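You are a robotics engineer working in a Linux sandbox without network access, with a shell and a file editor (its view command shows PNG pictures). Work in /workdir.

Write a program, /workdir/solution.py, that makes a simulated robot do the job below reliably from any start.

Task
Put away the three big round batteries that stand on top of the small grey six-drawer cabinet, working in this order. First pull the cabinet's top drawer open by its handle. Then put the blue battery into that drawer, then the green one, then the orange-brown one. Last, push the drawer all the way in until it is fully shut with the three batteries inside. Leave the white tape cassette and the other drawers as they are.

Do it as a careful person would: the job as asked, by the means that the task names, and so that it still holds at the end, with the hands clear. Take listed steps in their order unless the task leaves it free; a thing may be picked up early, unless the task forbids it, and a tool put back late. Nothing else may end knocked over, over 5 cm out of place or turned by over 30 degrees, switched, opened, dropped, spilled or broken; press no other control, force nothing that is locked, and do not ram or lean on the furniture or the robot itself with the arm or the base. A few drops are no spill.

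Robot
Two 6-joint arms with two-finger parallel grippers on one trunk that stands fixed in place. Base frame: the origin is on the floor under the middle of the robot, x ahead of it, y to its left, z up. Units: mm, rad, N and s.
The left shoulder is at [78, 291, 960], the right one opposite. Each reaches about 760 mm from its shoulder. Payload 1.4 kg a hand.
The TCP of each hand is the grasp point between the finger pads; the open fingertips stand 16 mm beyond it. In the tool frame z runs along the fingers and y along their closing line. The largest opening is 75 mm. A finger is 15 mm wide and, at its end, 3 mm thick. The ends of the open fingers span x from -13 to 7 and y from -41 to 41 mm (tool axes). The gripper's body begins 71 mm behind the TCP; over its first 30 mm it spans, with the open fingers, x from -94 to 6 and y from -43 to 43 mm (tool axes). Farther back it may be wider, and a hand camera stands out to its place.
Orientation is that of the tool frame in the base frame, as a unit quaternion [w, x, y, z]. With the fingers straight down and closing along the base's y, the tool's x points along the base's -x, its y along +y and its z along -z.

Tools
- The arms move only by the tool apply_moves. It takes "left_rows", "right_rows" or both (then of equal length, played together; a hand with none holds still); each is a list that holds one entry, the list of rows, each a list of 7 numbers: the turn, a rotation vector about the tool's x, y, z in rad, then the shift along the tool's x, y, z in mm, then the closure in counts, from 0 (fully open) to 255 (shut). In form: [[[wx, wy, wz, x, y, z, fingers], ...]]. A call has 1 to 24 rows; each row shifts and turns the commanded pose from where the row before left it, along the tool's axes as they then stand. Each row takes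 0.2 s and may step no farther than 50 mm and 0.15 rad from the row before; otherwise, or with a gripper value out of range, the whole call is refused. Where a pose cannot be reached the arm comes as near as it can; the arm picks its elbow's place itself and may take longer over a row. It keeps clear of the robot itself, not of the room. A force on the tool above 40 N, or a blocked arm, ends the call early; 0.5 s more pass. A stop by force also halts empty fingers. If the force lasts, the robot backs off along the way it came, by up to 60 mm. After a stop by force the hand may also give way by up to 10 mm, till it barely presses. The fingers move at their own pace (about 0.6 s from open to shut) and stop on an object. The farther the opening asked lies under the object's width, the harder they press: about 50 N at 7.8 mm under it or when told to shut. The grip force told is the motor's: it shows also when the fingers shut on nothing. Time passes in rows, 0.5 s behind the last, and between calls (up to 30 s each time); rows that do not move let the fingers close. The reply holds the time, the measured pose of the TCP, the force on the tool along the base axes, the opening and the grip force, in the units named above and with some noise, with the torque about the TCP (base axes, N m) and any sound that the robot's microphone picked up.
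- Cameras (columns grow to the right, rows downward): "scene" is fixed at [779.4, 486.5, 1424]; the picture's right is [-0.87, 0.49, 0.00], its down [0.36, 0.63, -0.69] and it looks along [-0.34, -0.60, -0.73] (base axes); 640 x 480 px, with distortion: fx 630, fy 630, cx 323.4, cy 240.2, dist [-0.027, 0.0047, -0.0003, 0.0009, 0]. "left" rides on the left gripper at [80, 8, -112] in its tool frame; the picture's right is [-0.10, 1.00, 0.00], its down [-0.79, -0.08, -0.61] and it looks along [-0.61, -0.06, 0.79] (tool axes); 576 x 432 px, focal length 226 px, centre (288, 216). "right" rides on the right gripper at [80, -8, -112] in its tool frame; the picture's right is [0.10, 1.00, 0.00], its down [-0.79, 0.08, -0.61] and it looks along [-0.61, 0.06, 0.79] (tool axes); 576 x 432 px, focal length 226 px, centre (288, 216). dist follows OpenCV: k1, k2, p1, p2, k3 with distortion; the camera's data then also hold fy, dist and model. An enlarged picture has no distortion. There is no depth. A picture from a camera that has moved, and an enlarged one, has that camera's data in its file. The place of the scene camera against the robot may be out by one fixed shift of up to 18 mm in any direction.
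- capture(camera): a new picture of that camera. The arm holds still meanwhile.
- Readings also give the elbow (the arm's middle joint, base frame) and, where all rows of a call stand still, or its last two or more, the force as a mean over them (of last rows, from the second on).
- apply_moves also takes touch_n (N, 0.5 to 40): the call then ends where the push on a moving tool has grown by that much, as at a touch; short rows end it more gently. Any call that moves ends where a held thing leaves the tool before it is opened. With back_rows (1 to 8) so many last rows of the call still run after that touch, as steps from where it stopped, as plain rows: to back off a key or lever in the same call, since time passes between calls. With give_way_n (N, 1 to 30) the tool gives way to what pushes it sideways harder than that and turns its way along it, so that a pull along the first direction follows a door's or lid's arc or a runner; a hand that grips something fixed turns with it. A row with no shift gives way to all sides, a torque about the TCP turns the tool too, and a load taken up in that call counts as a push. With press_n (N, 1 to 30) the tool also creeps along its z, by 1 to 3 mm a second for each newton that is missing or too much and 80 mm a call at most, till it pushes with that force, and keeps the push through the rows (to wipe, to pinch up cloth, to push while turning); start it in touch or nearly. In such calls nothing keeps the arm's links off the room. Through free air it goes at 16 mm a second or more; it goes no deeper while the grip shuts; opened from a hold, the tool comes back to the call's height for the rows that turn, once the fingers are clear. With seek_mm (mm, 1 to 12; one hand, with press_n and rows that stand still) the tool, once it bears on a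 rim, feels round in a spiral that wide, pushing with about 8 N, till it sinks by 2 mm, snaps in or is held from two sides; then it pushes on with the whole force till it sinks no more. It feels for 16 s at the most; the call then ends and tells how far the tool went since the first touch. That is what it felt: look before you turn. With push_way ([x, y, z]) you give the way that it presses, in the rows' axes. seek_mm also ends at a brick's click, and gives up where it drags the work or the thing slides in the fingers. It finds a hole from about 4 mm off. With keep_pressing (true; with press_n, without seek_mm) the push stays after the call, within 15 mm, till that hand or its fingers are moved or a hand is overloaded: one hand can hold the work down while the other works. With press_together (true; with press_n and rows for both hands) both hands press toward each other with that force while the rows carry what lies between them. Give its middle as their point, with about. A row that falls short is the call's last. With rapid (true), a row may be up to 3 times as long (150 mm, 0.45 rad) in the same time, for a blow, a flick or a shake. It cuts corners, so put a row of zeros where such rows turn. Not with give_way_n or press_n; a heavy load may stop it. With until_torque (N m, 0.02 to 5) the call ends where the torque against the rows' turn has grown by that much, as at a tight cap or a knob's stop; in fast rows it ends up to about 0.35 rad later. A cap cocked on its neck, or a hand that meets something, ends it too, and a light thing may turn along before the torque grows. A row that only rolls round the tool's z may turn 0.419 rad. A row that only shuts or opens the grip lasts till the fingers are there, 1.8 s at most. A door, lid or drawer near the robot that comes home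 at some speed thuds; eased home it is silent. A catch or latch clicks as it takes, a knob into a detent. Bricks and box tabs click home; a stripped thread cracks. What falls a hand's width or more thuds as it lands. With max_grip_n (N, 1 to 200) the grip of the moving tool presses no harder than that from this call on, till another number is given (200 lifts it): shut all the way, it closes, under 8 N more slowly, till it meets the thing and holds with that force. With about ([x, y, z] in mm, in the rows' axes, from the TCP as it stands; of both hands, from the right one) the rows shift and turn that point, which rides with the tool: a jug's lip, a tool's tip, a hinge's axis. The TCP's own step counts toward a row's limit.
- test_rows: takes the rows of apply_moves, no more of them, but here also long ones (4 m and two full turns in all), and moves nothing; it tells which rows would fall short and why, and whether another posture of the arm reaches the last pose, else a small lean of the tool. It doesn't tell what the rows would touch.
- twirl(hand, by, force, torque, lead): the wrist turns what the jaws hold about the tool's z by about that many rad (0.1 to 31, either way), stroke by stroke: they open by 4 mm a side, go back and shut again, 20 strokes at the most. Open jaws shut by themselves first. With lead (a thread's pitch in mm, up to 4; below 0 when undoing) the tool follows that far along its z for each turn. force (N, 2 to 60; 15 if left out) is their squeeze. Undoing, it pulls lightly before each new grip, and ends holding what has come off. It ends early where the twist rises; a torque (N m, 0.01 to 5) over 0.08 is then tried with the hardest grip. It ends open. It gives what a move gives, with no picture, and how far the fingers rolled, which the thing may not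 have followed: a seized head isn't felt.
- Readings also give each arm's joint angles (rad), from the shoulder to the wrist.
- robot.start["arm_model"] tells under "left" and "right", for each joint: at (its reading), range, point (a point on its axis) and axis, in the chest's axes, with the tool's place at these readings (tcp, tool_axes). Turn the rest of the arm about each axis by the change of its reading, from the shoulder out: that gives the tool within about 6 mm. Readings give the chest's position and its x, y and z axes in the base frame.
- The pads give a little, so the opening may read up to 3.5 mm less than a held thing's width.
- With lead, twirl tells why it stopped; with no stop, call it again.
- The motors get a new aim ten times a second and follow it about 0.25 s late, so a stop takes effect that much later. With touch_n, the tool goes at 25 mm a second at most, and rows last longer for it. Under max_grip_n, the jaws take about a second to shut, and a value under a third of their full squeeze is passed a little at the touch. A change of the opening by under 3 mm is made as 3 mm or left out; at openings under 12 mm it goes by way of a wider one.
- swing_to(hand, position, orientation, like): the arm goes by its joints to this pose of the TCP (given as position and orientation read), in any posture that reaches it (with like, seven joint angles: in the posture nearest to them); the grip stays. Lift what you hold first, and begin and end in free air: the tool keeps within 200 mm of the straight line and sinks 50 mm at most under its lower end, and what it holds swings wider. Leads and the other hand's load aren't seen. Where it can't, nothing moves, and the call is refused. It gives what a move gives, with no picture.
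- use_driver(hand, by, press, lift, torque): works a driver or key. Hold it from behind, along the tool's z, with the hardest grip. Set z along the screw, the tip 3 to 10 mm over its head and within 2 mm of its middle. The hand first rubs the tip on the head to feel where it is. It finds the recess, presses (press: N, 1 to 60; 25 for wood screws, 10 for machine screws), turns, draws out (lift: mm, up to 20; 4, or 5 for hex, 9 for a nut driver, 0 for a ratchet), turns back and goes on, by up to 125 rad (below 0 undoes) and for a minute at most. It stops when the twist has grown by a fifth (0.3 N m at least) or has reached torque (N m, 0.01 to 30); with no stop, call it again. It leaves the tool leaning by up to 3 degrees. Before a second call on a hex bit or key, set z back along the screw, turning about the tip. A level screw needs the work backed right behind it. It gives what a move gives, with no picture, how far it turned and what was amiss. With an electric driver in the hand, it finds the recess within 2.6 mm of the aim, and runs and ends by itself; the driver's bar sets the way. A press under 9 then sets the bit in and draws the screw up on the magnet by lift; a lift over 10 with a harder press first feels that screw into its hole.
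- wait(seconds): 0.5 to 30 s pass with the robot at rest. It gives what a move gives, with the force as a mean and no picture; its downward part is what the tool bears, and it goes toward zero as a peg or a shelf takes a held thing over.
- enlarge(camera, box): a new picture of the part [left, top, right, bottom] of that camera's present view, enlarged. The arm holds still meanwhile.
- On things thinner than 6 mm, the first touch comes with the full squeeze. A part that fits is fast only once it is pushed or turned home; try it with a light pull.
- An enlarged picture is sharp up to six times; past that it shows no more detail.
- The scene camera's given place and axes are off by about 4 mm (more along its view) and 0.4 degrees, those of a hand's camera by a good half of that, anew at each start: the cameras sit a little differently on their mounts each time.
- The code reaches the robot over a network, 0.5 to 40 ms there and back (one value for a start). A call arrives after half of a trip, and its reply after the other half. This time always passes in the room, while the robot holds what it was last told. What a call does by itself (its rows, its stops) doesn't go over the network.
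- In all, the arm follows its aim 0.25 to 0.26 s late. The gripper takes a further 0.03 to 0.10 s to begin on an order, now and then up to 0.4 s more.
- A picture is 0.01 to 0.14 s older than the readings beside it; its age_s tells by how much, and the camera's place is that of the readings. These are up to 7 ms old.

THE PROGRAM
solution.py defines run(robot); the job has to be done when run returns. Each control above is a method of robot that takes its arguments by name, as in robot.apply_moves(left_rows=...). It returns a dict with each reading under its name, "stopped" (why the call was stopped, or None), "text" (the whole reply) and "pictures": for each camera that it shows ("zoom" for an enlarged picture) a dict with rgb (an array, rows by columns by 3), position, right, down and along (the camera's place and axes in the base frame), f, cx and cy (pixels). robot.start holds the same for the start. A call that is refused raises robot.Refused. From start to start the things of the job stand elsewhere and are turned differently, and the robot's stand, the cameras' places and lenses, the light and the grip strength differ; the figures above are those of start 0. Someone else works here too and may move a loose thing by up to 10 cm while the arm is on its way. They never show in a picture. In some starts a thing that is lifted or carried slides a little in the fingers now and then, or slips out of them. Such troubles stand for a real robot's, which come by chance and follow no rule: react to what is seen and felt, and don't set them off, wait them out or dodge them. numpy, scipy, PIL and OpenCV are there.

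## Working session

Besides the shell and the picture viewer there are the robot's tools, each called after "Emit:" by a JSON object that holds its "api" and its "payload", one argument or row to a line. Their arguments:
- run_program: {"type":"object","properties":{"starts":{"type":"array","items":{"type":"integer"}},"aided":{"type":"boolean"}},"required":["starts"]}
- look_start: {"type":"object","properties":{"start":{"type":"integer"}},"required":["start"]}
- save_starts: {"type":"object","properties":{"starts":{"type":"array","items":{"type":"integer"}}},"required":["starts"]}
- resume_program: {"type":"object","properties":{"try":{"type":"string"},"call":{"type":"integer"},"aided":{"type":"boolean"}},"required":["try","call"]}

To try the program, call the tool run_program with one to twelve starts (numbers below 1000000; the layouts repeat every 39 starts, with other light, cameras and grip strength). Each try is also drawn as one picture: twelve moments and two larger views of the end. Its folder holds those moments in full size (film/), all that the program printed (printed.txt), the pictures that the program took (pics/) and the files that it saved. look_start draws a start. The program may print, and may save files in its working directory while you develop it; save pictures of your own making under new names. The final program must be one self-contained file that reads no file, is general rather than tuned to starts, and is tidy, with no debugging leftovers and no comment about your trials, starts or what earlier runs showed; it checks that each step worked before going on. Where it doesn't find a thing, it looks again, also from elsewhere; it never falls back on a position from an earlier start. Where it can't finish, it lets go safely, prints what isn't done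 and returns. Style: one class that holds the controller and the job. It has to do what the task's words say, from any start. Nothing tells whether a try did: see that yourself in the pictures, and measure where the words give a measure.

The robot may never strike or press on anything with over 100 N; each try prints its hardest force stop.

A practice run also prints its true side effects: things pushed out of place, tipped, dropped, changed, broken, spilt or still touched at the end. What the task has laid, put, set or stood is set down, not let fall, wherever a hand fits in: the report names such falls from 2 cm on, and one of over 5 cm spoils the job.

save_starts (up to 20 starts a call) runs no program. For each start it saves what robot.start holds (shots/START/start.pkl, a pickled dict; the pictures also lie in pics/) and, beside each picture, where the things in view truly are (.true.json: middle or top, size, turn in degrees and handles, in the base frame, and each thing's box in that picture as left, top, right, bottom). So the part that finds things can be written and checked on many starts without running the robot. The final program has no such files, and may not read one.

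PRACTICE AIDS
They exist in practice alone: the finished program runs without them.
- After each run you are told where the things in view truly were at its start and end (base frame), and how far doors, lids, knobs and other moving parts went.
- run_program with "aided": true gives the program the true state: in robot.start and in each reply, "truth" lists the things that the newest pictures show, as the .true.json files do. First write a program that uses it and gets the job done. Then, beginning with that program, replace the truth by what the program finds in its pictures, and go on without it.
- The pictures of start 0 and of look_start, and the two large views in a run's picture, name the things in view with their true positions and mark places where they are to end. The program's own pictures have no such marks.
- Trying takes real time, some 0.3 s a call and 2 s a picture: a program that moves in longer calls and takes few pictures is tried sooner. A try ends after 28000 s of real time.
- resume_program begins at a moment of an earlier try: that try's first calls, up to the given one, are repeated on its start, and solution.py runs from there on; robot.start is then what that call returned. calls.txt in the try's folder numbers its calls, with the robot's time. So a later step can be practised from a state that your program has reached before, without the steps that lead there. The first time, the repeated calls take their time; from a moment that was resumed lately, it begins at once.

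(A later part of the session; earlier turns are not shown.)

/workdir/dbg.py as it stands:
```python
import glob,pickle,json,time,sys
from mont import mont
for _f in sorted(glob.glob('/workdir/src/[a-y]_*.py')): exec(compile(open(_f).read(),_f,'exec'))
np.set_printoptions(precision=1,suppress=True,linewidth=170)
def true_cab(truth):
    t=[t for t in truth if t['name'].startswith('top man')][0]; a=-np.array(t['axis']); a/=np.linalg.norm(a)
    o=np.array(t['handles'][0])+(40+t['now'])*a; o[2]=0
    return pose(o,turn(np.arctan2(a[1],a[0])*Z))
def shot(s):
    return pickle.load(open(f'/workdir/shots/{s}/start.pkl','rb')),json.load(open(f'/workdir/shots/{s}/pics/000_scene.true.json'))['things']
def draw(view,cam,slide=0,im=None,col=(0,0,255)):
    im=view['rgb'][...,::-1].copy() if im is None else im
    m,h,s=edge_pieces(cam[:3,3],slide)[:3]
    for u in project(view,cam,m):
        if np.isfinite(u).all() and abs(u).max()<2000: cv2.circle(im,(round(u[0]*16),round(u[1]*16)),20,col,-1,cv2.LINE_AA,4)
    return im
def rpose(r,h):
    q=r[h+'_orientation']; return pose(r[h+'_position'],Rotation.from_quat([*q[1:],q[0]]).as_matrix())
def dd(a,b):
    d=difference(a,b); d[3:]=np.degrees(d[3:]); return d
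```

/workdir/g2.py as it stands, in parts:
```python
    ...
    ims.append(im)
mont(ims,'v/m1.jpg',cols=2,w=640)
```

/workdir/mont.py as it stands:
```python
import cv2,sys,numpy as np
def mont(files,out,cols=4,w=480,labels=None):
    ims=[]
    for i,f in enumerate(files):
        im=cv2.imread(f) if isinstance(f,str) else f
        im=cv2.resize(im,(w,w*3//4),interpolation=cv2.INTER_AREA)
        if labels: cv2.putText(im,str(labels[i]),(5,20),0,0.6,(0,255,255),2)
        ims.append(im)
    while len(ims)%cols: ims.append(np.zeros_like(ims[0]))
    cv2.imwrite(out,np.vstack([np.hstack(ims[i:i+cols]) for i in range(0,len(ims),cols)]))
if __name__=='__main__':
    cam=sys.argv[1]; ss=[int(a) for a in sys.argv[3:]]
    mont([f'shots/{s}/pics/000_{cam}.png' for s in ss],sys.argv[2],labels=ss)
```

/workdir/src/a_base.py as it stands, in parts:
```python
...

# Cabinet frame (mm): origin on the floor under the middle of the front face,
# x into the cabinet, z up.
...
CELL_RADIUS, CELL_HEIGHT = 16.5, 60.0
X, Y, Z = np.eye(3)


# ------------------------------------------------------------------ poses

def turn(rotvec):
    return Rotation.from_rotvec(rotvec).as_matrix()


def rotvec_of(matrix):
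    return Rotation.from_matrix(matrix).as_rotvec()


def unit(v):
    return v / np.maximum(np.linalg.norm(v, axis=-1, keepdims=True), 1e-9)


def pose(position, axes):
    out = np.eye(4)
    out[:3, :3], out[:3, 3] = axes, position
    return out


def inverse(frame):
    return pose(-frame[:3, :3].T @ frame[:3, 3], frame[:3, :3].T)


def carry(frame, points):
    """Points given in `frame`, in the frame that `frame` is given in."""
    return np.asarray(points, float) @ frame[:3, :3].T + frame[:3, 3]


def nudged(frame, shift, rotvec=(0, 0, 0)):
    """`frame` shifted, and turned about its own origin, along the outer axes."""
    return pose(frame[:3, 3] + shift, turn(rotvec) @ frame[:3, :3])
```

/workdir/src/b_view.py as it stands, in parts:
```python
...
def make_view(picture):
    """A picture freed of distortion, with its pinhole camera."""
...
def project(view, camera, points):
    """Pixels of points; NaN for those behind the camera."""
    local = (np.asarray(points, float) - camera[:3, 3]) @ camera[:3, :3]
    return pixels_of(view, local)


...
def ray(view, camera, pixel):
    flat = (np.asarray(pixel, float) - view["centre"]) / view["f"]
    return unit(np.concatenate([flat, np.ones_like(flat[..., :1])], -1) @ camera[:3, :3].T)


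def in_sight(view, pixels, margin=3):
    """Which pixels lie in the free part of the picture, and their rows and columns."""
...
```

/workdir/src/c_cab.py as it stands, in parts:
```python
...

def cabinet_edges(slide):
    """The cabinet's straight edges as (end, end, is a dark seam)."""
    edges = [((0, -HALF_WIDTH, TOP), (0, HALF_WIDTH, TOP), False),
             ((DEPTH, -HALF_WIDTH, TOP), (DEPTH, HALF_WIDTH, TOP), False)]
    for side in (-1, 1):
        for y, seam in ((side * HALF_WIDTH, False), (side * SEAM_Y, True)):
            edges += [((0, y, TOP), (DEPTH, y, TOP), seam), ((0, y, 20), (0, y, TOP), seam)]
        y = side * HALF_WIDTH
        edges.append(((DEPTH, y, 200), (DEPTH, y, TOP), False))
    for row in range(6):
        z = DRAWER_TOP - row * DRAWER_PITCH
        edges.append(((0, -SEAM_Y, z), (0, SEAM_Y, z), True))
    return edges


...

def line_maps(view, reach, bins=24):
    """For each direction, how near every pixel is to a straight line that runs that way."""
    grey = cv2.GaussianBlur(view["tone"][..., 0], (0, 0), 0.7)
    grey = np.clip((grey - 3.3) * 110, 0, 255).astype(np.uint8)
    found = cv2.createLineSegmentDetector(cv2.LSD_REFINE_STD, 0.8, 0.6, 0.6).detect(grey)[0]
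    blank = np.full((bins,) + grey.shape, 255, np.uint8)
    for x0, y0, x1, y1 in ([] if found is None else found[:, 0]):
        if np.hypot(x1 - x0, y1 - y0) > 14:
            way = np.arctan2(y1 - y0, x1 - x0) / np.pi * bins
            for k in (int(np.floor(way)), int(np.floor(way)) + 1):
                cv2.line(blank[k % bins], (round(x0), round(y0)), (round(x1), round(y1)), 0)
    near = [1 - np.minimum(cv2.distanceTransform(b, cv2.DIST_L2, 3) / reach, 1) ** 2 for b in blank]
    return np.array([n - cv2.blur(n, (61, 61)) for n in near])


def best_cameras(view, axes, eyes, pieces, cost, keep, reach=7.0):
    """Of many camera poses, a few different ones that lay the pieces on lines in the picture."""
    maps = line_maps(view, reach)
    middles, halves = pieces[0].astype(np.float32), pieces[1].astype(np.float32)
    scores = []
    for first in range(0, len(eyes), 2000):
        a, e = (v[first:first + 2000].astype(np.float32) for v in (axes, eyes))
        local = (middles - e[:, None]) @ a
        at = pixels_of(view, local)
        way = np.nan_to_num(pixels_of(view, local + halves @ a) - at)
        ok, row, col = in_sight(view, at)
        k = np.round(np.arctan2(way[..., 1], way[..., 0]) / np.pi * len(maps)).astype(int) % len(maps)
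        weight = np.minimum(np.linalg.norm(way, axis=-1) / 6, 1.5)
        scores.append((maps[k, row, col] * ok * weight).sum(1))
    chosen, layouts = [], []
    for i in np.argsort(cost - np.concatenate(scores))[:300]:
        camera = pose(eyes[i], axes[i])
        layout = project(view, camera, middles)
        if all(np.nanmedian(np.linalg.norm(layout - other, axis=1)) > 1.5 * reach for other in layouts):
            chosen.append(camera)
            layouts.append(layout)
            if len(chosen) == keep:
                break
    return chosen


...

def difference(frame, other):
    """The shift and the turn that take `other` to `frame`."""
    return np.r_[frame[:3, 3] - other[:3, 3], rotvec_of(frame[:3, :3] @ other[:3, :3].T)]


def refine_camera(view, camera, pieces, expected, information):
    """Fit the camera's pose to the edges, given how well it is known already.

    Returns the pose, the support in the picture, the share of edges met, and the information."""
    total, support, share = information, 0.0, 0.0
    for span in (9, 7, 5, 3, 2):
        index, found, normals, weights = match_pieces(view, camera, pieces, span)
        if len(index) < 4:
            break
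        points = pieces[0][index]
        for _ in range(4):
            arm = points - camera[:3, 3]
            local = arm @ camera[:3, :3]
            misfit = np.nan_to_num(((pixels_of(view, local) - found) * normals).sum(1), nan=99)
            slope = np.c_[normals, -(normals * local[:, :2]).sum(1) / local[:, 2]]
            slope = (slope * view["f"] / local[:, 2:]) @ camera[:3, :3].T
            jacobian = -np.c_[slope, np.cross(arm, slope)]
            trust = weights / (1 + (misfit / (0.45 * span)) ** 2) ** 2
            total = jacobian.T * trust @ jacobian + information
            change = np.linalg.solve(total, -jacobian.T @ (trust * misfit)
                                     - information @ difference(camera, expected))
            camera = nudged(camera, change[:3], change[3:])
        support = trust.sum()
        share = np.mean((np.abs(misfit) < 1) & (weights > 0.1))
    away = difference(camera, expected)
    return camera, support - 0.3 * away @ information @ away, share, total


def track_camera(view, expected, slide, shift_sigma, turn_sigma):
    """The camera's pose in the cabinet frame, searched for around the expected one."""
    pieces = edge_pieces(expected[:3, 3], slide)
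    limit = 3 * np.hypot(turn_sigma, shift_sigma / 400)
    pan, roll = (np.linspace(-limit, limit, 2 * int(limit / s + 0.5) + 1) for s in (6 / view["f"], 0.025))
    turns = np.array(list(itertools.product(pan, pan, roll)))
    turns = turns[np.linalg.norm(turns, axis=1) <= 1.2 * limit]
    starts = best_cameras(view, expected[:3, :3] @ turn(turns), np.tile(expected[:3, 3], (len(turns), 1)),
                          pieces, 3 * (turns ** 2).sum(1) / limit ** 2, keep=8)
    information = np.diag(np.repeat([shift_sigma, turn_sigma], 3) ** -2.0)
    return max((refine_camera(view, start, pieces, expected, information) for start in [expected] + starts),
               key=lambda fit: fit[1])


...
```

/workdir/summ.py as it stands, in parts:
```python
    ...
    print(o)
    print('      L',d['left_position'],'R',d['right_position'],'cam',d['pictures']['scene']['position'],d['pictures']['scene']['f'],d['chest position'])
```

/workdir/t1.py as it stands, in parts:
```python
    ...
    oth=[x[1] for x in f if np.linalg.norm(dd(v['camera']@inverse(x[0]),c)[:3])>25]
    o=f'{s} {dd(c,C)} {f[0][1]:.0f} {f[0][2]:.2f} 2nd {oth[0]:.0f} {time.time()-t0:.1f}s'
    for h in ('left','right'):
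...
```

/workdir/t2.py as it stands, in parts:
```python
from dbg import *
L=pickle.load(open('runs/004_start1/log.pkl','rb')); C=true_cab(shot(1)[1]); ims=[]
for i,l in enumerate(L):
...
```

```bash
cd /workdir; python3 - <<'E'
s=open('src/a_base.py').read()
a=s.index('# Cabinet frame'); b=s.index('# ------------------------------------------------------------------ poses')
s=s[:a]+'''X, Y, Z = np.eye(3)
HANDS = ("left", "right")

# The cabinet's frame (mm): origin on the floor under the middle of its front, x into it, z up.
HALF_WIDTH, DEPTH, TOP = 140.0, 400.0, 620.0
SEAM_Y = 118.0
DRAWER_TOP, DRAWER_PITCH = 600.0, 96.0
PANEL = 18.0
INNER_Y, WALL_TOP, FLOOR = 100.0, 574.0, 516.0
HANDLE_OUT, HANDLE_Z, BAR = 40.0, 552.0, 13.0

# The batteries, in the order of the task, with the shares of red, green and blue in their bands.
COLOURS = {"blue": (0.19, 0.29, 0.52), "green": (0.25, 0.48, 0.27), "orange-brown": (0.55, 0.28, 0.17)}
CELL_RADIUS, CELL_LENGTH = 16.5, 60.0
BAND_HALF, BAND_MIDDLE = 20.0, 37.0
CASSETTE_LABEL, CASSETTE_RADIUS, CASSETTE_HEIGHT = (0.46, 0.43, 0.11), 52.0, 20.0

# The arms (mm): links, the TCP from the wrist's centre, the hand camera's housing.
SHOULDER_OUT, UPPER_ARM, FOREARM, WRIST_LINK, FOREARM_BEND = 20.0, 264.0, 252.24, 74.0, 0.2402
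FULL_STRETCH = UPPER_ARM + FOREARM
TCP_FROM_WRIST = np.array([44.0, 0.0, 166.4])
CAMERA_HOUSING = np.array([87.0, 0.0, -121.0])
FULL_OPENING = 75.0


'''+s[b:]
a=s.index('def turn(')
s=s[:a]+'''def turn(rotvec):
    rotvec = np.asarray(rotvec, float)
    return Rotation.from_rotvec(rotvec.reshape(-1, 3)).as_matrix().reshape(rotvec.shape + (3,))


def turn_about(axis, angle):
    return turn(np.asarray(angle, float)[..., None] * axis)


def rotvec_of(matrix):
    return Rotation.from_matrix(matrix).as_rotvec()


def unit(v):
    return v / np.maximum(np.linalg.norm(v, axis=-1, keepdims=True), 1e-9)


def grid(*values):
    """All combinations of the values, one to a row."""
    return np.array(list(itertools.product(*values)), float)


def pose(position, axes):
    position, axes = np.asarray(position, float), np.asarray(axes, float)
    out = np.zeros(np.broadcast_shapes(position.shape[:-1], axes.shape[:-2]) + (4, 4))
    out[..., :3, :3], out[..., :3, 3], out[..., 3, 3] = axes, position, 1
    return out


def inverse(frame):
    return pose(-frame[:3, :3].T @ frame[:3, 3], frame[:3, :3].T)


def carry(frame, points):
    """Points given in `frame`, in the frame that `frame` is given in."""
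    return np.asarray(points, float) @ frame[:3, :3].T + frame[:3, 3]


def nudged(frame, shift, rotvec=(0, 0, 0)):
    """`frame` shifted, and turned about its own origin, along the outer axes."""
    return pose(frame[..., :3, 3] + shift, turn(rotvec) @ frame[..., :3, :3])


def difference(frame, other):
    """The shift and the turn that take `other` to `frame`."""
    return np.r_[frame[:3, 3] - other[:3, 3], rotvec_of(frame[:3, :3] @ other[:3, :3].T)]


def aim(heading, tilt):
    """Tool axes with the fingers raised from straight down toward a heading, closing level."""
    return turn_about(Z, heading) @ turn_about(Y, np.pi - np.asarray(tilt))


def along_path(corners, step, angle=0.12):
    """Poses at even steps along straight legs, without the first corner."""
    poses = []
    for a, b in zip(corners, corners[1:]):
        change = difference(b, a)
        count = int(np.ceil(max(np.linalg.norm(change[:3]) / step, np.linalg.norm(change[3:]) / angle, 1)))
        part = np.arange(1, count + 1)[:, None] / count
        poses.append(nudged(a, part * change[:3], part * change[3:]))
    return np.concatenate(poses)


'''
open('src/a_base.py','w').write(s)

s=open('src/c_cab.py').read()
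a=s.index('def cabinet_edges'); b=s.index('def line_maps')
s=s[:a]+'''def cabinet_boxes(slide):
    """The cabinet and its top drawer, drawn out by `slide`, as boxes (low corner, high corner)."""
    boxes = [((0, -HALF_WIDTH, 0), (DEPTH, HALF_WIDTH, TOP))]
    if slide > PANEL:
        bottom, wall = DRAWER_TOP - DRAWER_PITCH + 1, INNER_Y + 2.5
        boxes += [((-slide, 1 - SEAM_Y, bottom), (PANEL - slide, SEAM_Y - 1, DRAWER_TOP - 1.5)),
                  ((PANEL - slide, -wall, bottom + 5), (0, wall, FLOOR)),
                  ((PANEL - slide, -wall, FLOOR), (0, -INNER_Y, WALL_TOP)),
                  ((PANEL - slide, INNER_Y, FLOOR), (0, wall, WALL_TOP))]
    return np.array(boxes, float)


def front_edges(slide):
    """The edges of the drawn-out drawer's front as (end, end, is a dark seam)."""
    y, top, bottom = SEAM_Y - 1, DRAWER_TOP - 1.5, DRAWER_TOP - DRAWER_PITCH + 1
    edges = [((x, -y, z), (x, y, z), False) for x, z in ((-slide, top), (PANEL - slide, top), (-slide, bottom))]
    return edges + [((-slide, side * y, bottom), (-slide, side * y, top), False) for side in (-1, 1)]


def cabinet_edges(slide):
    """The straight edges that don't move with the drawer, as (end, end, is a dark seam)."""
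    drawn_out = slide > PANEL
    edges = [((x, -HALF_WIDTH, TOP), (x, HALF_WIDTH, TOP), False) for x in (0, DEPTH)]
    for side in (-1, 1):
        outer, seam, wall = side * HALF_WIDTH, side * SEAM_Y, side * (INNER_Y + 2.5)
        edges += [((0, outer, TOP), (DEPTH, outer, TOP), False), ((0, seam, TOP), (DEPTH, seam, TOP), True),
                  ((0, outer, 20), (0, outer, TOP), False), ((DEPTH, outer, 200), (DEPTH, outer, TOP), False),
                  ((0, seam, 20), (0, seam, DRAWER_TOP - drawn_out * DRAWER_PITCH), True)]
        if drawn_out:
            edges.append(((PANEL - slide, wall, WALL_TOP), (0, wall, WALL_TOP), False))
    for row in range(2 * drawn_out, 6):
        z = DRAWER_TOP - row * DRAWER_PITCH
        edges.append(((0, -SEAM_Y, z), (0, SEAM_Y, z), True))
    return edges


def hidden(eye, points, slide):
    """Which points the cabinet or its drawer hide from the eye."""
    boxes = cabinet_boxes(slide)[:, :, None]
    way = np.where(np.abs(points - eye) < 1e-6, 1e-6, points - eye)
    a, b = (boxes[:, 0] + 0.6 - eye) / way, (boxes[:, 1] - 0.6 - eye) / way
    enter, leave = np.minimum(a, b).max(-1), np.maximum(a, b).min(-1)
    return ((enter < leave) & (enter < 1) & (leave > 0)).any(0)


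def edge_pieces(eye, slide, edges=None, length=20.0):
    """Short pieces of the edges that the eye can see: middles, half vectors, seam flags."""
    middles, halves, seams = [], [], []
    for a, b, seam in edges or cabinet_edges(slide):
        a, b = np.array(a, float), np.array(b, float)
        count = max(1, round(np.linalg.norm(b - a) / length))
        middles += [a + (b - a) * (i + 0.5) / count for i in range(count)]
        halves += [(b - a) / (2 * count)] * count
        seams += [seam] * count
    seen = ~hidden(eye, np.array(middles), slide)
    return np.array(middles)[seen], np.array(halves)[seen], np.array(seams)[seen]


'''+s[b:]
a=s.index('def difference'); b=s.index('def refine_camera'); s=s[:a]+s[b:]
a=s.index('def track_camera')
s=s[:a]+'''def track_camera(view, expected, slide, covariance):
    """The camera's pose in the cabinet's frame, searched for around the expected one."""
    pieces = edge_pieces(expected[:3, 3], slide)
    sigma = np.sqrt(np.diag(covariance))
    limit = 3 * np.hypot(sigma[3:].max(), sigma[:3].max() / 500)
    pan, roll = (np.linspace(-limit, limit, 2 * int(limit / s + 0.5) + 1) for s in (6 / view["f"], 0.025))
    turns = grid(pan, pan, roll)
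    turns = turns[np.linalg.norm(turns, axis=1) <= 1.2 * limit]
    starts = best_cameras(view, expected[:3, :3] @ turn(turns), np.tile(expected[:3, 3], (len(turns), 1)),
                          pieces, 3 * (turns ** 2).sum(1) / limit ** 2, keep=8)
    information = np.linalg.inv(covariance)
    return max((refine_camera(view, start, pieces, expected, information) for start in [expected] + starts),
               key=lambda fit: fit[1])


def cabinet_guesses(view, near, turn_sigma):
    """Poses (x, y, heading) of a shut cabinet that faces the robot with its top under `near`, best first."""
    camera, fits = view["camera"], []
    spots = grid(np.arange(0, DEPTH, 12), np.arange(-HALF_WIDTH, HALF_WIDTH, 12), [0])
    information = np.diag(np.array([40, 40, 12, turn_sigma, turn_sigma, 0.1]) ** -2.0)
    for sector in np.arctan2(near[1], near[0]) + np.radians([-50, -25, 0, 25, 50]):
        frames = turn_about(Z, sector + np.radians(np.arange(-11.25, 12, 2.5)))
        axes = np.repeat([f.T @ camera[:3, :3] for f in frames], len(spots), axis=0)
        eyes = np.concatenate([(camera[:3, 3] - [near[0], near[1], 0]) @ f + spots for f in frames])
        for start in best_cameras(view, axes, eyes, edge_pieces(eyes.mean(0), 0, length=40), 0, keep=3):
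            fits.append(refine_camera(view, start, edge_pieces(start[:3, 3], 0), start, information))
    guesses = []
    for fit in sorted(fits, key=lambda fit: -fit[1]):
        axes = camera[:3, :3] @ fit[0][:3, :3].T
        heading = np.arctan2(axes[1, 0], axes[0, 0])
        origin = camera[:3, 3] - turn_about(Z, heading) @ fit[0][:3, 3]
        guesses.append(np.array([origin[0], origin[1], heading]))
    return guesses


'''
s=s.replace('''    maps = line_maps(view, reach)
''','''    if "lines" not in view:
        view["lines"] = line_maps(view, reach)
    maps = view["lines"]
''')
open('src/c_cab.py','w').write(s)
E
cat > src/d_cells.py <<'E'
# ------------------------------------------------------------------ seeing the batteries
# A battery is a pose: the origin in the middle of its coloured band, z along its axis.

DIRECTIONS = np.array([[np.cos(a), np.sin(a)] for a in np.arange(32) * np.pi / 16])


def grey_of(view, camera=None):
    """The colour that grey has in this picture: that of the cabinet's top, else of the whole."""
    pixels = view["rgb"][view["free"]][::7]
    if camera is not None:
        spots = grid(np.arange(10, DEPTH, 12), np.arange(-130, 131, 12), [TOP])
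        ok, row, col = in_sight(view, project(view, camera, spots))
        if ok.sum() > 150:
            pixels = view["rgb"][row[ok], col[ok]]
    shares = np.median(pixels / (pixels.sum(axis=1, keepdims=True) + 1.0), axis=0)
    return shares / shares.mean() * max(np.median(pixels), 60)


def colour_blobs(view, colour, grey):
    """The outlines of the patches of one colour, each as the corners of its convex hull."""
    light = cv2.GaussianBlur(view["rgb"].astype(np.float32), (0, 0), 0.7) / grey.astype(np.float32)
    offset = (light - light.mean(axis=2, keepdims=True)) / (light.sum(axis=2, keepdims=True) + 0.1)
    wanted = np.array(colour) - 1 / 3
    amount = offset @ unit(wanted)
    mask = (amount > 0.42 * np.linalg.norm(wanted)) & (amount > 0.94 * np.linalg.norm(offset, axis=2))
    mask = cv2.morphologyEx((mask & view["free"]).astype(np.uint8), cv2.MORPH_OPEN, np.ones((2, 2)), anchor=(-1, -1),
                            borderType=cv2.BORDER_REPLICATE) if False else (mask & view["free"]).astype(np.uint8)
    mask = cv2.medianBlur(mask, 3)
    count, labels = cv2.connectedComponents(cv2.dilate(mask, np.ones((7, 7))))
    labels *= mask
    areas = np.bincount(labels.ravel(), minlength=count)
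    largest = [k for k in 1 + np.argsort(-areas[1:])[:12] if areas[k] >= 20]
    return [cv2.convexHull(cv2.findNonZero((labels == k).astype(np.uint8)))[:, 0].astype(float) for k in largest]


def blob_spot(view, camera, blob, height):
    """Where the middle of a blob lies if it is at that height, and its area there in mm2."""
    way = ray(view, camera, (blob.min(0) + blob.max(0)) / 2)
    distance = (height - camera[2, 3]) / way[2] if abs(way[2]) > 0.02 else -1
    if distance < 30:
        return np.full(3, np.inf), 0.0
    slant = way @ camera[:3, 2]
    area = cv2.contourArea(blob.astype(np.float32)) * (distance / view["f"]) ** 2 * slant ** 3
    return camera[:3, 3] + distance * way, area


def band_points(cell, eye, rings=2):
    """Points on the side of a battery's band that faces the eye."""
    local = (eye - cell[:3, 3]) @ cell[:3, :3]
    spread = np.arccos(min(CELL_RADIUS / max(np.hypot(*local[:2]), 1e-6), 0.999))
    angles = np.arctan2(local[1], local[0]) + np.linspace(-spread, spread, 21)
    ring = CELL_RADIUS * np.c_[np.cos(angles), np.sin(angles), 0 * angles]
    return carry(cell, np.concatenate([ring + z * Z for z in np.linspace(-BAND_HALF, BAND_HALF, rings)]))


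def overlap(view, camera, blob, cell, slide):
    """How well a blob covers what can be seen of a battery's band, from 0 to 1."""
    points = band_points(cell, camera[:3, 3], rings=9)
    pixels = project(view, camera, points)
    seen = in_sight(view, pixels, 0)[0] & ~hidden(camera[:3, 3], points, slide)
    if seen.mean() < 0.15:
        return 0.0
    model, blob = cv2.convexHull(pixels[seen].astype(np.float32)), cv2.convexHull(blob.astype(np.float32))
    shared = cv2.intersectConvexConvex(model, blob)[0]
    return min(shared / (cv2.contourArea(model) + cv2.contourArea(blob) - shared + 1e-6), 1.0)


def fit_cell(view, camera, blob, cell, freedoms, slide):
    """Move a battery till its band's outline meets the blob's.

    Each row of `freedoms` is a shift and a turn by which the battery may well be off."""
    eye = camera[:3, 3]
    outline = (blob @ DIRECTIONS.T).max(0) + 0.4
    clear = in_sight(view, blob[(blob @ DIRECTIONS.T).argmax(0)] + 3 * DIRECTIONS, 0)[0]

    def moved(amounts):
        change = amounts @ freedoms
        return nudged(cell, change[:3], change[3:])

    def extents(points):
        return np.nan_to_num(project(view, camera, points) @ DIRECTIONS.T, nan=-1e3)

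    def misfit(amounts, use):
        return np.r_[(extents(band_points(moved(amounts), eye)).max(0) - outline)[use], amounts]

    amounts = np.zeros(len(freedoms))
    for scale in (4.0, 1.0):
        points = band_points(moved(amounts), eye)
        extremes = points[extents(points).argmax(0)]
        use = clear & in_sight(view, project(view, camera, extremes), 0)[0] & ~hidden(eye, extremes, slide)
        amounts = least_squares(misfit, amounts, args=(use,), loss="soft_l1", f_scale=scale, max_nfev=15,
                                diff_step=1e-4).x
    return moved(amounts)


def is_standing(cell):
    return abs(cell[2, 2]) > 0.7


def in_drawer(cell):
    return cell[2, 3] < DRAWER_TOP


def rest_height(standing):
    """The height of the band's middle over what a battery rests on."""
    return BAND_MIDDLE if standing else CELL_RADIUS


def over(level, spot, slide, margin):
    """Whether a spot lies over the cabinet's top or over the open part of the drawer."""
    low, high, half = (0, DEPTH, HALF_WIDTH) if level == TOP else (PANEL - slide, 60, INNER_Y)
    return ((spot[..., 0] > low - margin) & (spot[..., 0] < high + margin)
            & (np.abs(spot[..., 1]) < half + margin))


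def cell_guesses(view, camera, colour, slide):
    """Batteries of one colour that could explain the picture, as (overlap, battery, blob)."""
    guesses = []
    levels = (TOP, FLOOR) if slide > 50 else (TOP,)
    for blob in colour_blobs(view, colour, grey_of(view, camera)):
        for standing, level in itertools.product((True, False), levels):
            spot, area = blob_spot(view, camera, blob, level + rest_height(standing))
            if not (150 < area < 2600 and over(level, spot, slide, 20)):
                continue
            freedoms = np.diag([30, 30, 1.0, 0, 0, 0.6])[:3] if standing else np.diag([30, 30, 1.0, 0, 0, 0.6])[[0, 1, 2, 5]]
            for axes in [np.eye(3)] if standing else aim(np.radians([0, 45, 90, 135]), np.pi / 2):
                cell = fit_cell(view, camera, blob, pose(spot, axes), freedoms, slide)
                if over(level, cell[:3, 3], slide, 5):
                    guesses.append((overlap(view, camera, blob, cell, slide), cell, blob))
                    if standing and guesses[-1][0] > 0.9:
                        return guesses[-1:]
    return guesses


E
python3 - <<'E'
s=open('/workdir/src/d_cells.py').read()
a=s.index('    mask = cv2.morphologyEx'); b=s.index('    count, labels')
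s=s[:a]+'    mask = cv2.medianBlur((mask & view["free"]).astype(np.uint8), 3)\n'+s[b:]
s=s.replace("freedoms = np.diag([30, 30, 1.0, 0, 0, 0.6])[:3] if standing else np.diag([30, 30, 1.0, 0, 0, 0.6])[[0, 1, 2, 5]]","freedoms = np.diag([30, 30, 1.0, 0, 0, 0.6])[[0, 1, 2] if standing else [0, 1, 2, 5]]")
s=s.replace(""", max_nfev=15,
                                diff_step=1e-4).x""",", max_nfev=15).x")
open('/workdir/src/d_cells.py','w').write(s)
E
cat > src/e_arm.py <<'E'
# ------------------------------------------------------------------ the arm and the gripper

def arm_posture(shoulder, tools):
    """For tool poses in the base frame: the six joint angles, the stretch, and each joint's twist at the TCP."""
    position, axes = tools[..., :3, 3], tools[..., :3, :3]
    wrist = position - axes @ TCP_FROM_WRIST
    out = wrist - shoulder
    heading = np.arctan2(out[..., 1], out[..., 0])
    plane = turn_about(Z, heading)
    local = np.swapaxes(plane, -1, -2) @ axes
    pitch = np.arctan2(local[..., 0, 2], local[..., 2, 2]) % (2 * np.pi)
    ahead = np.hypot(out[..., 0], out[..., 1]) - SHOULDER_OUT - WRIST_LINK * np.sin(pitch)
    up = out[..., 2] - WRIST_LINK * np.cos(pitch)
    stretch = np.hypot(ahead, up)
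    bend = np.arccos(np.clip((stretch ** 2 - UPPER_ARM ** 2 - FOREARM ** 2) / (2 * UPPER_ARM * FOREARM), -1, 1))
    lift = np.arctan2(ahead, up) - np.arctan2(FOREARM * np.sin(bend), UPPER_ARM + FOREARM * np.cos(bend))
    elbow = bend + FOREARM_BEND
    angles = np.stack([heading, lift, elbow, pitch - lift - elbow, np.arcsin(np.clip(-local[..., 1, 2], -1, 1)),
                       np.arctan2(local[..., 1, 0], local[..., 1, 1])], -1)

    def in_plane(angle):
        return np.sin(angle)[..., None] * plane[..., 0] + np.cos(angle)[..., None] * Z

    upper = shoulder + SHOULDER_OUT * plane[..., 0]
    joints = [(shoulder, plane[..., 2]), (upper, plane[..., 1]), (upper + UPPER_ARM * in_plane(lift), plane[..., 1]),
              (wrist - WRIST_LINK * in_plane(pitch), plane[..., 1]), (wrist, in_plane(pitch + np.pi / 2)),
              (wrist, axes[..., 2])]
    twists = [np.concatenate([np.cross(axis, position - point), axis], -1) for point, axis in joints]
    return angles, stretch, np.stack(twists, -1)


def finger_points(opening):
    """Points on the two fingers, in the tool's frame."""
    points = []
    for z, back, thickness in ((16, -11, 3.5), (5, -18, 6.5), (-6, -27, 10), (-17, -36, 14), (-28, -45, 20),
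                               (-40, -64, 28.5), (-58, -94, 28.5)):
        for x in np.linspace(7, back, 2 + (-back) // 24):
            points += [(x, opening / 2, z), (x, opening / 2 + thickness, z)]
    return np.array(points), np.array(points) * [1, -1, 1]


def gripper_balls(hand, opening):
    """Balls (x, y, z, radius) that make up the gripper with its camera, in the tool's frame."""
    housing = CAMERA_HOUSING + (8 if hand == "left" else -8) * Y
    corners = housing + grid((-12, 12), (-12, 12), (-12, 12)) @ turn_about(Y, -0.66).T
    points = np.concatenate([*finger_points(opening), corners])
    balls = [np.c_[points, np.zeros(len(points))], [[*housing, 13]],
             grid((-2, -44, -86), np.arange(-50, 51, 20), [-68], [9]),
             grid(np.arange(0, 71, 17), [housing[1]], [-118], [8]),
             grid([-44], [0], (-100, -130, -166, -200), [33]), [[-112, 0, -166, 44]]]
    return np.concatenate(balls)


def cell_balls(cell):
    """Balls that outline a battery: along its middle, and points round both rims."""
    ring = CELL_RADIUS * np.c_[DIRECTIONS[::4], np.zeros(8)]
    low, high = -BAND_MIDDLE, CELL_LENGTH - BAND_MIDDLE
    points = np.concatenate([ring + low * Z, ring + high * Z, [(low + CELL_RADIUS) * Z, (high - CELL_RADIUS) * Z]])
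    return np.c_[carry(cell, points), np.r_[np.zeros(16), CELL_RADIUS, CELL_RADIUS]]


def clearance(tools, balls, boxes, cylinders):
    """For each tool pose, the least gap between the balls and the boxes and cylinders (pose, radius, low, high)."""
    tools = tools.astype(np.float32)
    points = balls[:, :3].astype(np.float32) @ np.swapaxes(tools[..., :3, :3], -1, -2) + tools[..., None, :3, 3]

    def gap(outside):
        return np.sqrt(sum(np.maximum(d, 0) ** 2 for d in outside)) + np.minimum(np.maximum.reduce(outside), 0)

    least = np.full(points.shape[:-1], 1e3, np.float32)
    for low, high in np.asarray(boxes, np.float32):
        outside = [np.maximum(low[i] - points[..., i], points[..., i] - high[i]) for i in range(3)]
        least = np.minimum(least, gap(outside))
    for frame, radius, low, high in cylinders:
        x, y, z = np.moveaxis((points - frame[:3, 3].astype(np.float32)) @ frame[:3, :3].astype(np.float32), -1, 0)
        least = np.minimum(least, gap([np.hypot(x, y) - radius, np.maximum(low - z, z - high)]))
    return (least - balls[:, 3]).min(-1)


def hide_gripper(view, mount, opening, border=4.0):
    """Take the gripper out of the free part of a hand camera's picture; `mount` is the camera in the tool's frame."""
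    covered = np.zeros(view["free"].shape, np.uint8)
    for finger in finger_points(opening):
        for z0, z1 in itertools.pairwise(np.unique(finger[:, 2])):
            part = finger[(finger[:, 2] == z0) | (finger[:, 2] == z1)]
            cv2.fillConvexPoly(covered, cv2.convexHull(project(view, mount, part).astype(np.int32)), 1)
    body = grid((-94, 8), (-60, 60), (-57, -125))
    cv2.fillConvexPoly(covered, cv2.convexHull(project(view, mount, body).astype(np.int32)), 1)
    view["free"] &= cv2.distanceTransform(1 - covered, cv2.DIST_L2, 3) > border * view["f"] / 140


E
cat > t5.py <<'E'
from dbg import *
L=pickle.load(open('runs/006_start1/log.pkl','rb')); C=true_cab(shot(1)[1]); ims=[]
cov=np.diag(np.repeat([10,.04],3)**2)
cells=[carry(inverse(C),x['centre'])+7*Z for x in shot(1)[1] if 'cell' in x['name']]
L4=pickle.load(open('runs/004_start1/log.pkl','rb'))
for i,(l,sl) in enumerate([(L4[k],0) for k in (0,1,2,3,4,7,8,15,16,17,20)]+[(L[k],213) for k in (16,17,18,20,21)]):
    h=l['cam']; v=make_view(l['pic']); T=rpose(l['read'],h); hide_gripper(v,inverse(T)@v['camera'],l['read'][h+'_width'])
    r=track_camera(v,inverse(C)@v['camera'],sl,cov); cam=r[0]; o=f'{i} {r[1]:.0f} {r[2]:.2f} '
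    im=draw(v,cam,sl); im[~v['free']]//=2; im[~v['free'],0]+=40; t0=time.time()
    for (n,col),c in zip(COLOURS.items(),cells):
        g=cell_guesses(v,cam,col,sl)
        if g:
            b=max(g,key=lambda x:x[0]+.05*is_standing(x[1])); o+=f'| {n[0]} {b[0]:.2f} {"SL"[1-is_standing(b[1])]} {b[1][:3,3]-c} '
            cv2.polylines(im,[b[2].astype(np.int32)],True,(0,255,255))
    print(o,f'{time.time()-t0:.1f}s')
    if i in (2,6,12): ims.append(im)
mont(ims,'v/m1.jpg',cols=3,w=576)
E
python3 t5.py
```

```text
0 107 0.88 | b 0.82 S [ 5.5  1.  -2.9] | g 0.85 S [ 11.1   8.9 -10.7] | o 0.88 S [10.8 12.2 -9.7]  0.2s
1 91 0.86 | b 0.88 S [ 22.9   3.1 -10.1] | g 0.90 S [ 8.6  8.7 -7.3] | o 0.92 S [ 8.4 12.3 -6.3]  0.1s
2 57 0.77 | b 0.91 S [16.3  2.5 -5.8] | g 0.92 S [ 4.   6.  -3.1] | o 0.94 S [ 4.2  8.6 -2.9]  0.1s
3 45 0.80 | b 0.92 S [ 9.8  1.9 -5.5]  0.1s
4 36 0.80 | b 0.94 S [ 3.2  2.8 -1.9]  0.1s
5 88 0.85 | g 0.87 S [  9.8   4.  -11.4] | o 0.81 S [-3.1  0.6 -0.5]  0.2s
6 88 0.90 | g 0.93 S [ 5.7  2.8 -3.2]  0.1s
7 91 0.94 | b 0.79 L [ 18.  -10.  -20.3] | g 0.77 S [ 16.2  -7.5 -17.3] | o 0.88 S [ 18.9  -2.  -18.8]  0.2s
8 72 0.95 | b 0.85 S [ 24.1 -17.8 -11.3] | g 0.88 S [ 17.5 -11.7 -14.9] | o 0.90 S [ 14.5  -2.7 -11.4]  0.2s
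9 56 0.82 | g 0.93 S [ 6.6 -7.7 -4.6] | o 0.94 S [ 4.  -1.2 -2.6]  0.1s
10 73 0.76 | b 0.93 S [ 24.1 -15.3 -10. ] | g 0.89 S [ 10.5  -4.4 -10.5] | o 0.88 S [ 6.1  1.5 -5.2]  0.2s
11 47 0.83 | g 0.83 S [ 11.8   1.8 -13.5] | o 0.84 S [ 1.7  0.9 -1. ]  0.2s
12 59 0.76 | b 0.90 S [24.2 -1.3 -8.5] | g 0.91 S [11.   6.3 -7.4] | o 0.92 S [12.  11.8 -7.8]  0.1s
13 55 0.77 | b 0.93 S [15.2 -0.9 -4.9] | g 0.93 S [ 4.4  5.3 -4.4] | o 0.92 S [ 4.7  8.7 -4.6]  0.1s
14 75 0.95 | b 0.68 S [ 7.  -4.7 -2.7] | g 0.87 L [ 28.3 -12.  -20.4] | o 0.85 S [ 26.4  -7.6 -17.2]  0.2s
15 72 0.93 | g 0.89 S [ 19.9 -12.  -13.1] | o 0.90 S [ 16.3  -2.7 -10. ]  0.2s
```

View /workdir/v/m1.jpg

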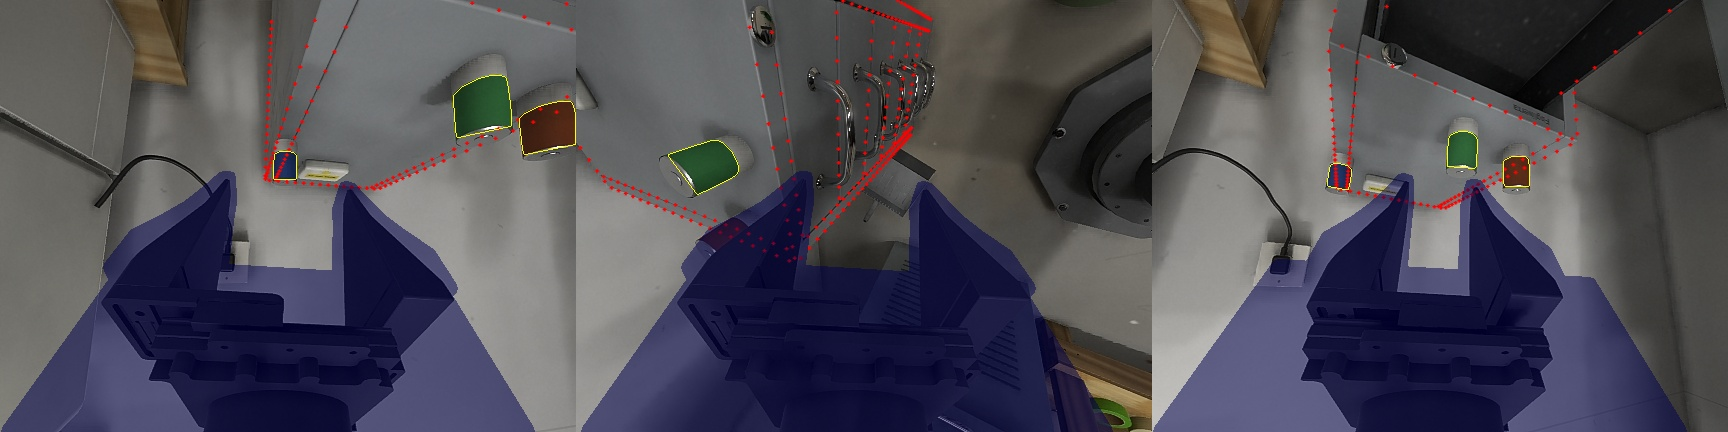

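```bash
cd /workdir; cat > t6.py <<'E'
import dbg
from dbg import *
cov=np.diag(np.repeat([10,.04],3)**2); D=[]
def add(v,cam,cells,sl):
    for (n,col),c in zip(COLOURS.items(),cells):
        for b in colour_blobs(v,col,grey_of(v,cam)):
            if overlap(v,cam,b,pose(c,np.eye(3)),sl)>.6: D.append((v,cam,b,c,n))
C=true_cab(shot(1)[1]); cells=[carry(inverse(C),x['centre'])+7*Z for x in shot(1)[1] if 'cell' in x['name']]
L=pickle.load(open('runs/006_start1/log.pkl','rb'));L4=pickle.load(open('runs/004_start1/log.pkl','rb'))
for l,sl in [(L4[k],0) for k in (0,1,2,7,8,15,16,17,20)]+[(L[k],213) for k in (16,17,18,20,21)]+[(L[5],0),(L[0],0)]:
    h=l['cam']; v=make_view(l['pic'])
    if h!='scene': T=rpose(l['read'],h); hide_gripper(v,inverse(T)@v['camera'],l['read'][h+'_width'])
    add(v,track_camera(v,inverse(C)@v['camera'],sl,cov if h!='scene' else np.diag(np.repeat([10,.007],3)**2))[0],cells,sl)
for s in range(0,39,2):
    d,t=shot(s); C=true_cab(t); v=make_view(d['pictures']['scene'])
    add(v,track_camera(v,inverse(C)@v['camera'],0,np.diag(np.repeat([10,.007],3)**2))[0],[carry(inverse(C),x['centre'])+7*Z for x in t if 'cell' in x['name']],0)
def res(x):
    dbg.BAND_HALF,dbg.CELL_RADIUS=x[0],x[1]; r=[]
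    for v,cam,b,c,n in D:
        e=(project(v,cam,band_points(pose(c,np.eye(3)),cam[:3,3]))@DIRECTIONS.T).max(0)-(b@DIRECTIONS.T).max(0)-x[2]
        r.append(e-DIRECTIONS@(DIRECTIONS.T@e)/16)
    return np.concatenate(r)
s=least_squares(res,[20,16.5,.4],loss='cauchy',f_scale=.5); print(len(D),s.x.round(2).tolist(),np.median(abs(s.fun)))
R=s.fun.reshape(len(D),-1)
for n in COLOURS: print(n,np.median([r.mean() for r,d in zip(R,D) if d[4]==n]))
zz=[]
for v,cam,b,c,n in D:
    k=fit_cell(v,cam,b,pose(c,np.eye(3)),np.diag([.01,.01,30,0,0,0])[:3],0); zz.append(k[2,3]-c[2])
print(np.array(zz), np.median(zz))
E
python3 t6.py
```

```text
96 [18.09, 17.54, 1.9] 0.4276613766289211
blue -0.06389576352520358
green 0.0068079435569713825
orange-brown -0.05019397416588538
[ -0.9  -1.6  -1.1  -0.7  -0.1   0.3   0.3   0.7   0.7  -2.5  -2.2   0.5  -3.4  -4.3  -3.3  -1.3  -1.   -0.6  -0.6   1.    0.6  -0.4  -2.5   0.7  -3.1  -0.2  -0.2  -0.
  -0.1   1.2   1.    0.4  -1.8   0.7  -1.9  -0.3  -1.   -0.6  -0.5  -0.   -1.7  -1.1  -9.1 -10.2  -9.1  -4.4  -3.1  -3.9  -2.1  -2.2  -2.7  -3.7  -3.9  -2.4  -8.7 -11.8
  -2.4  -2.7  -2.2  -1.3  -2.3  -1.5  -1.8  -2.1  -2.7  -8.8  -8.3  -6.7  -0.9  -1.1  -1.4  -5.6  -4.6  -5.2  -2.5  -2.4  -2.6  -5.7  -3.9  -4.4  -1.6  -1.5  -1.   -4.9
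  -3.3  -4.3  -4.4  -3.3  -5.3  -3.7  -1.6  -1.7  -1.8  -1.8  -1.6  -1. ] -1.7968866924557574
```

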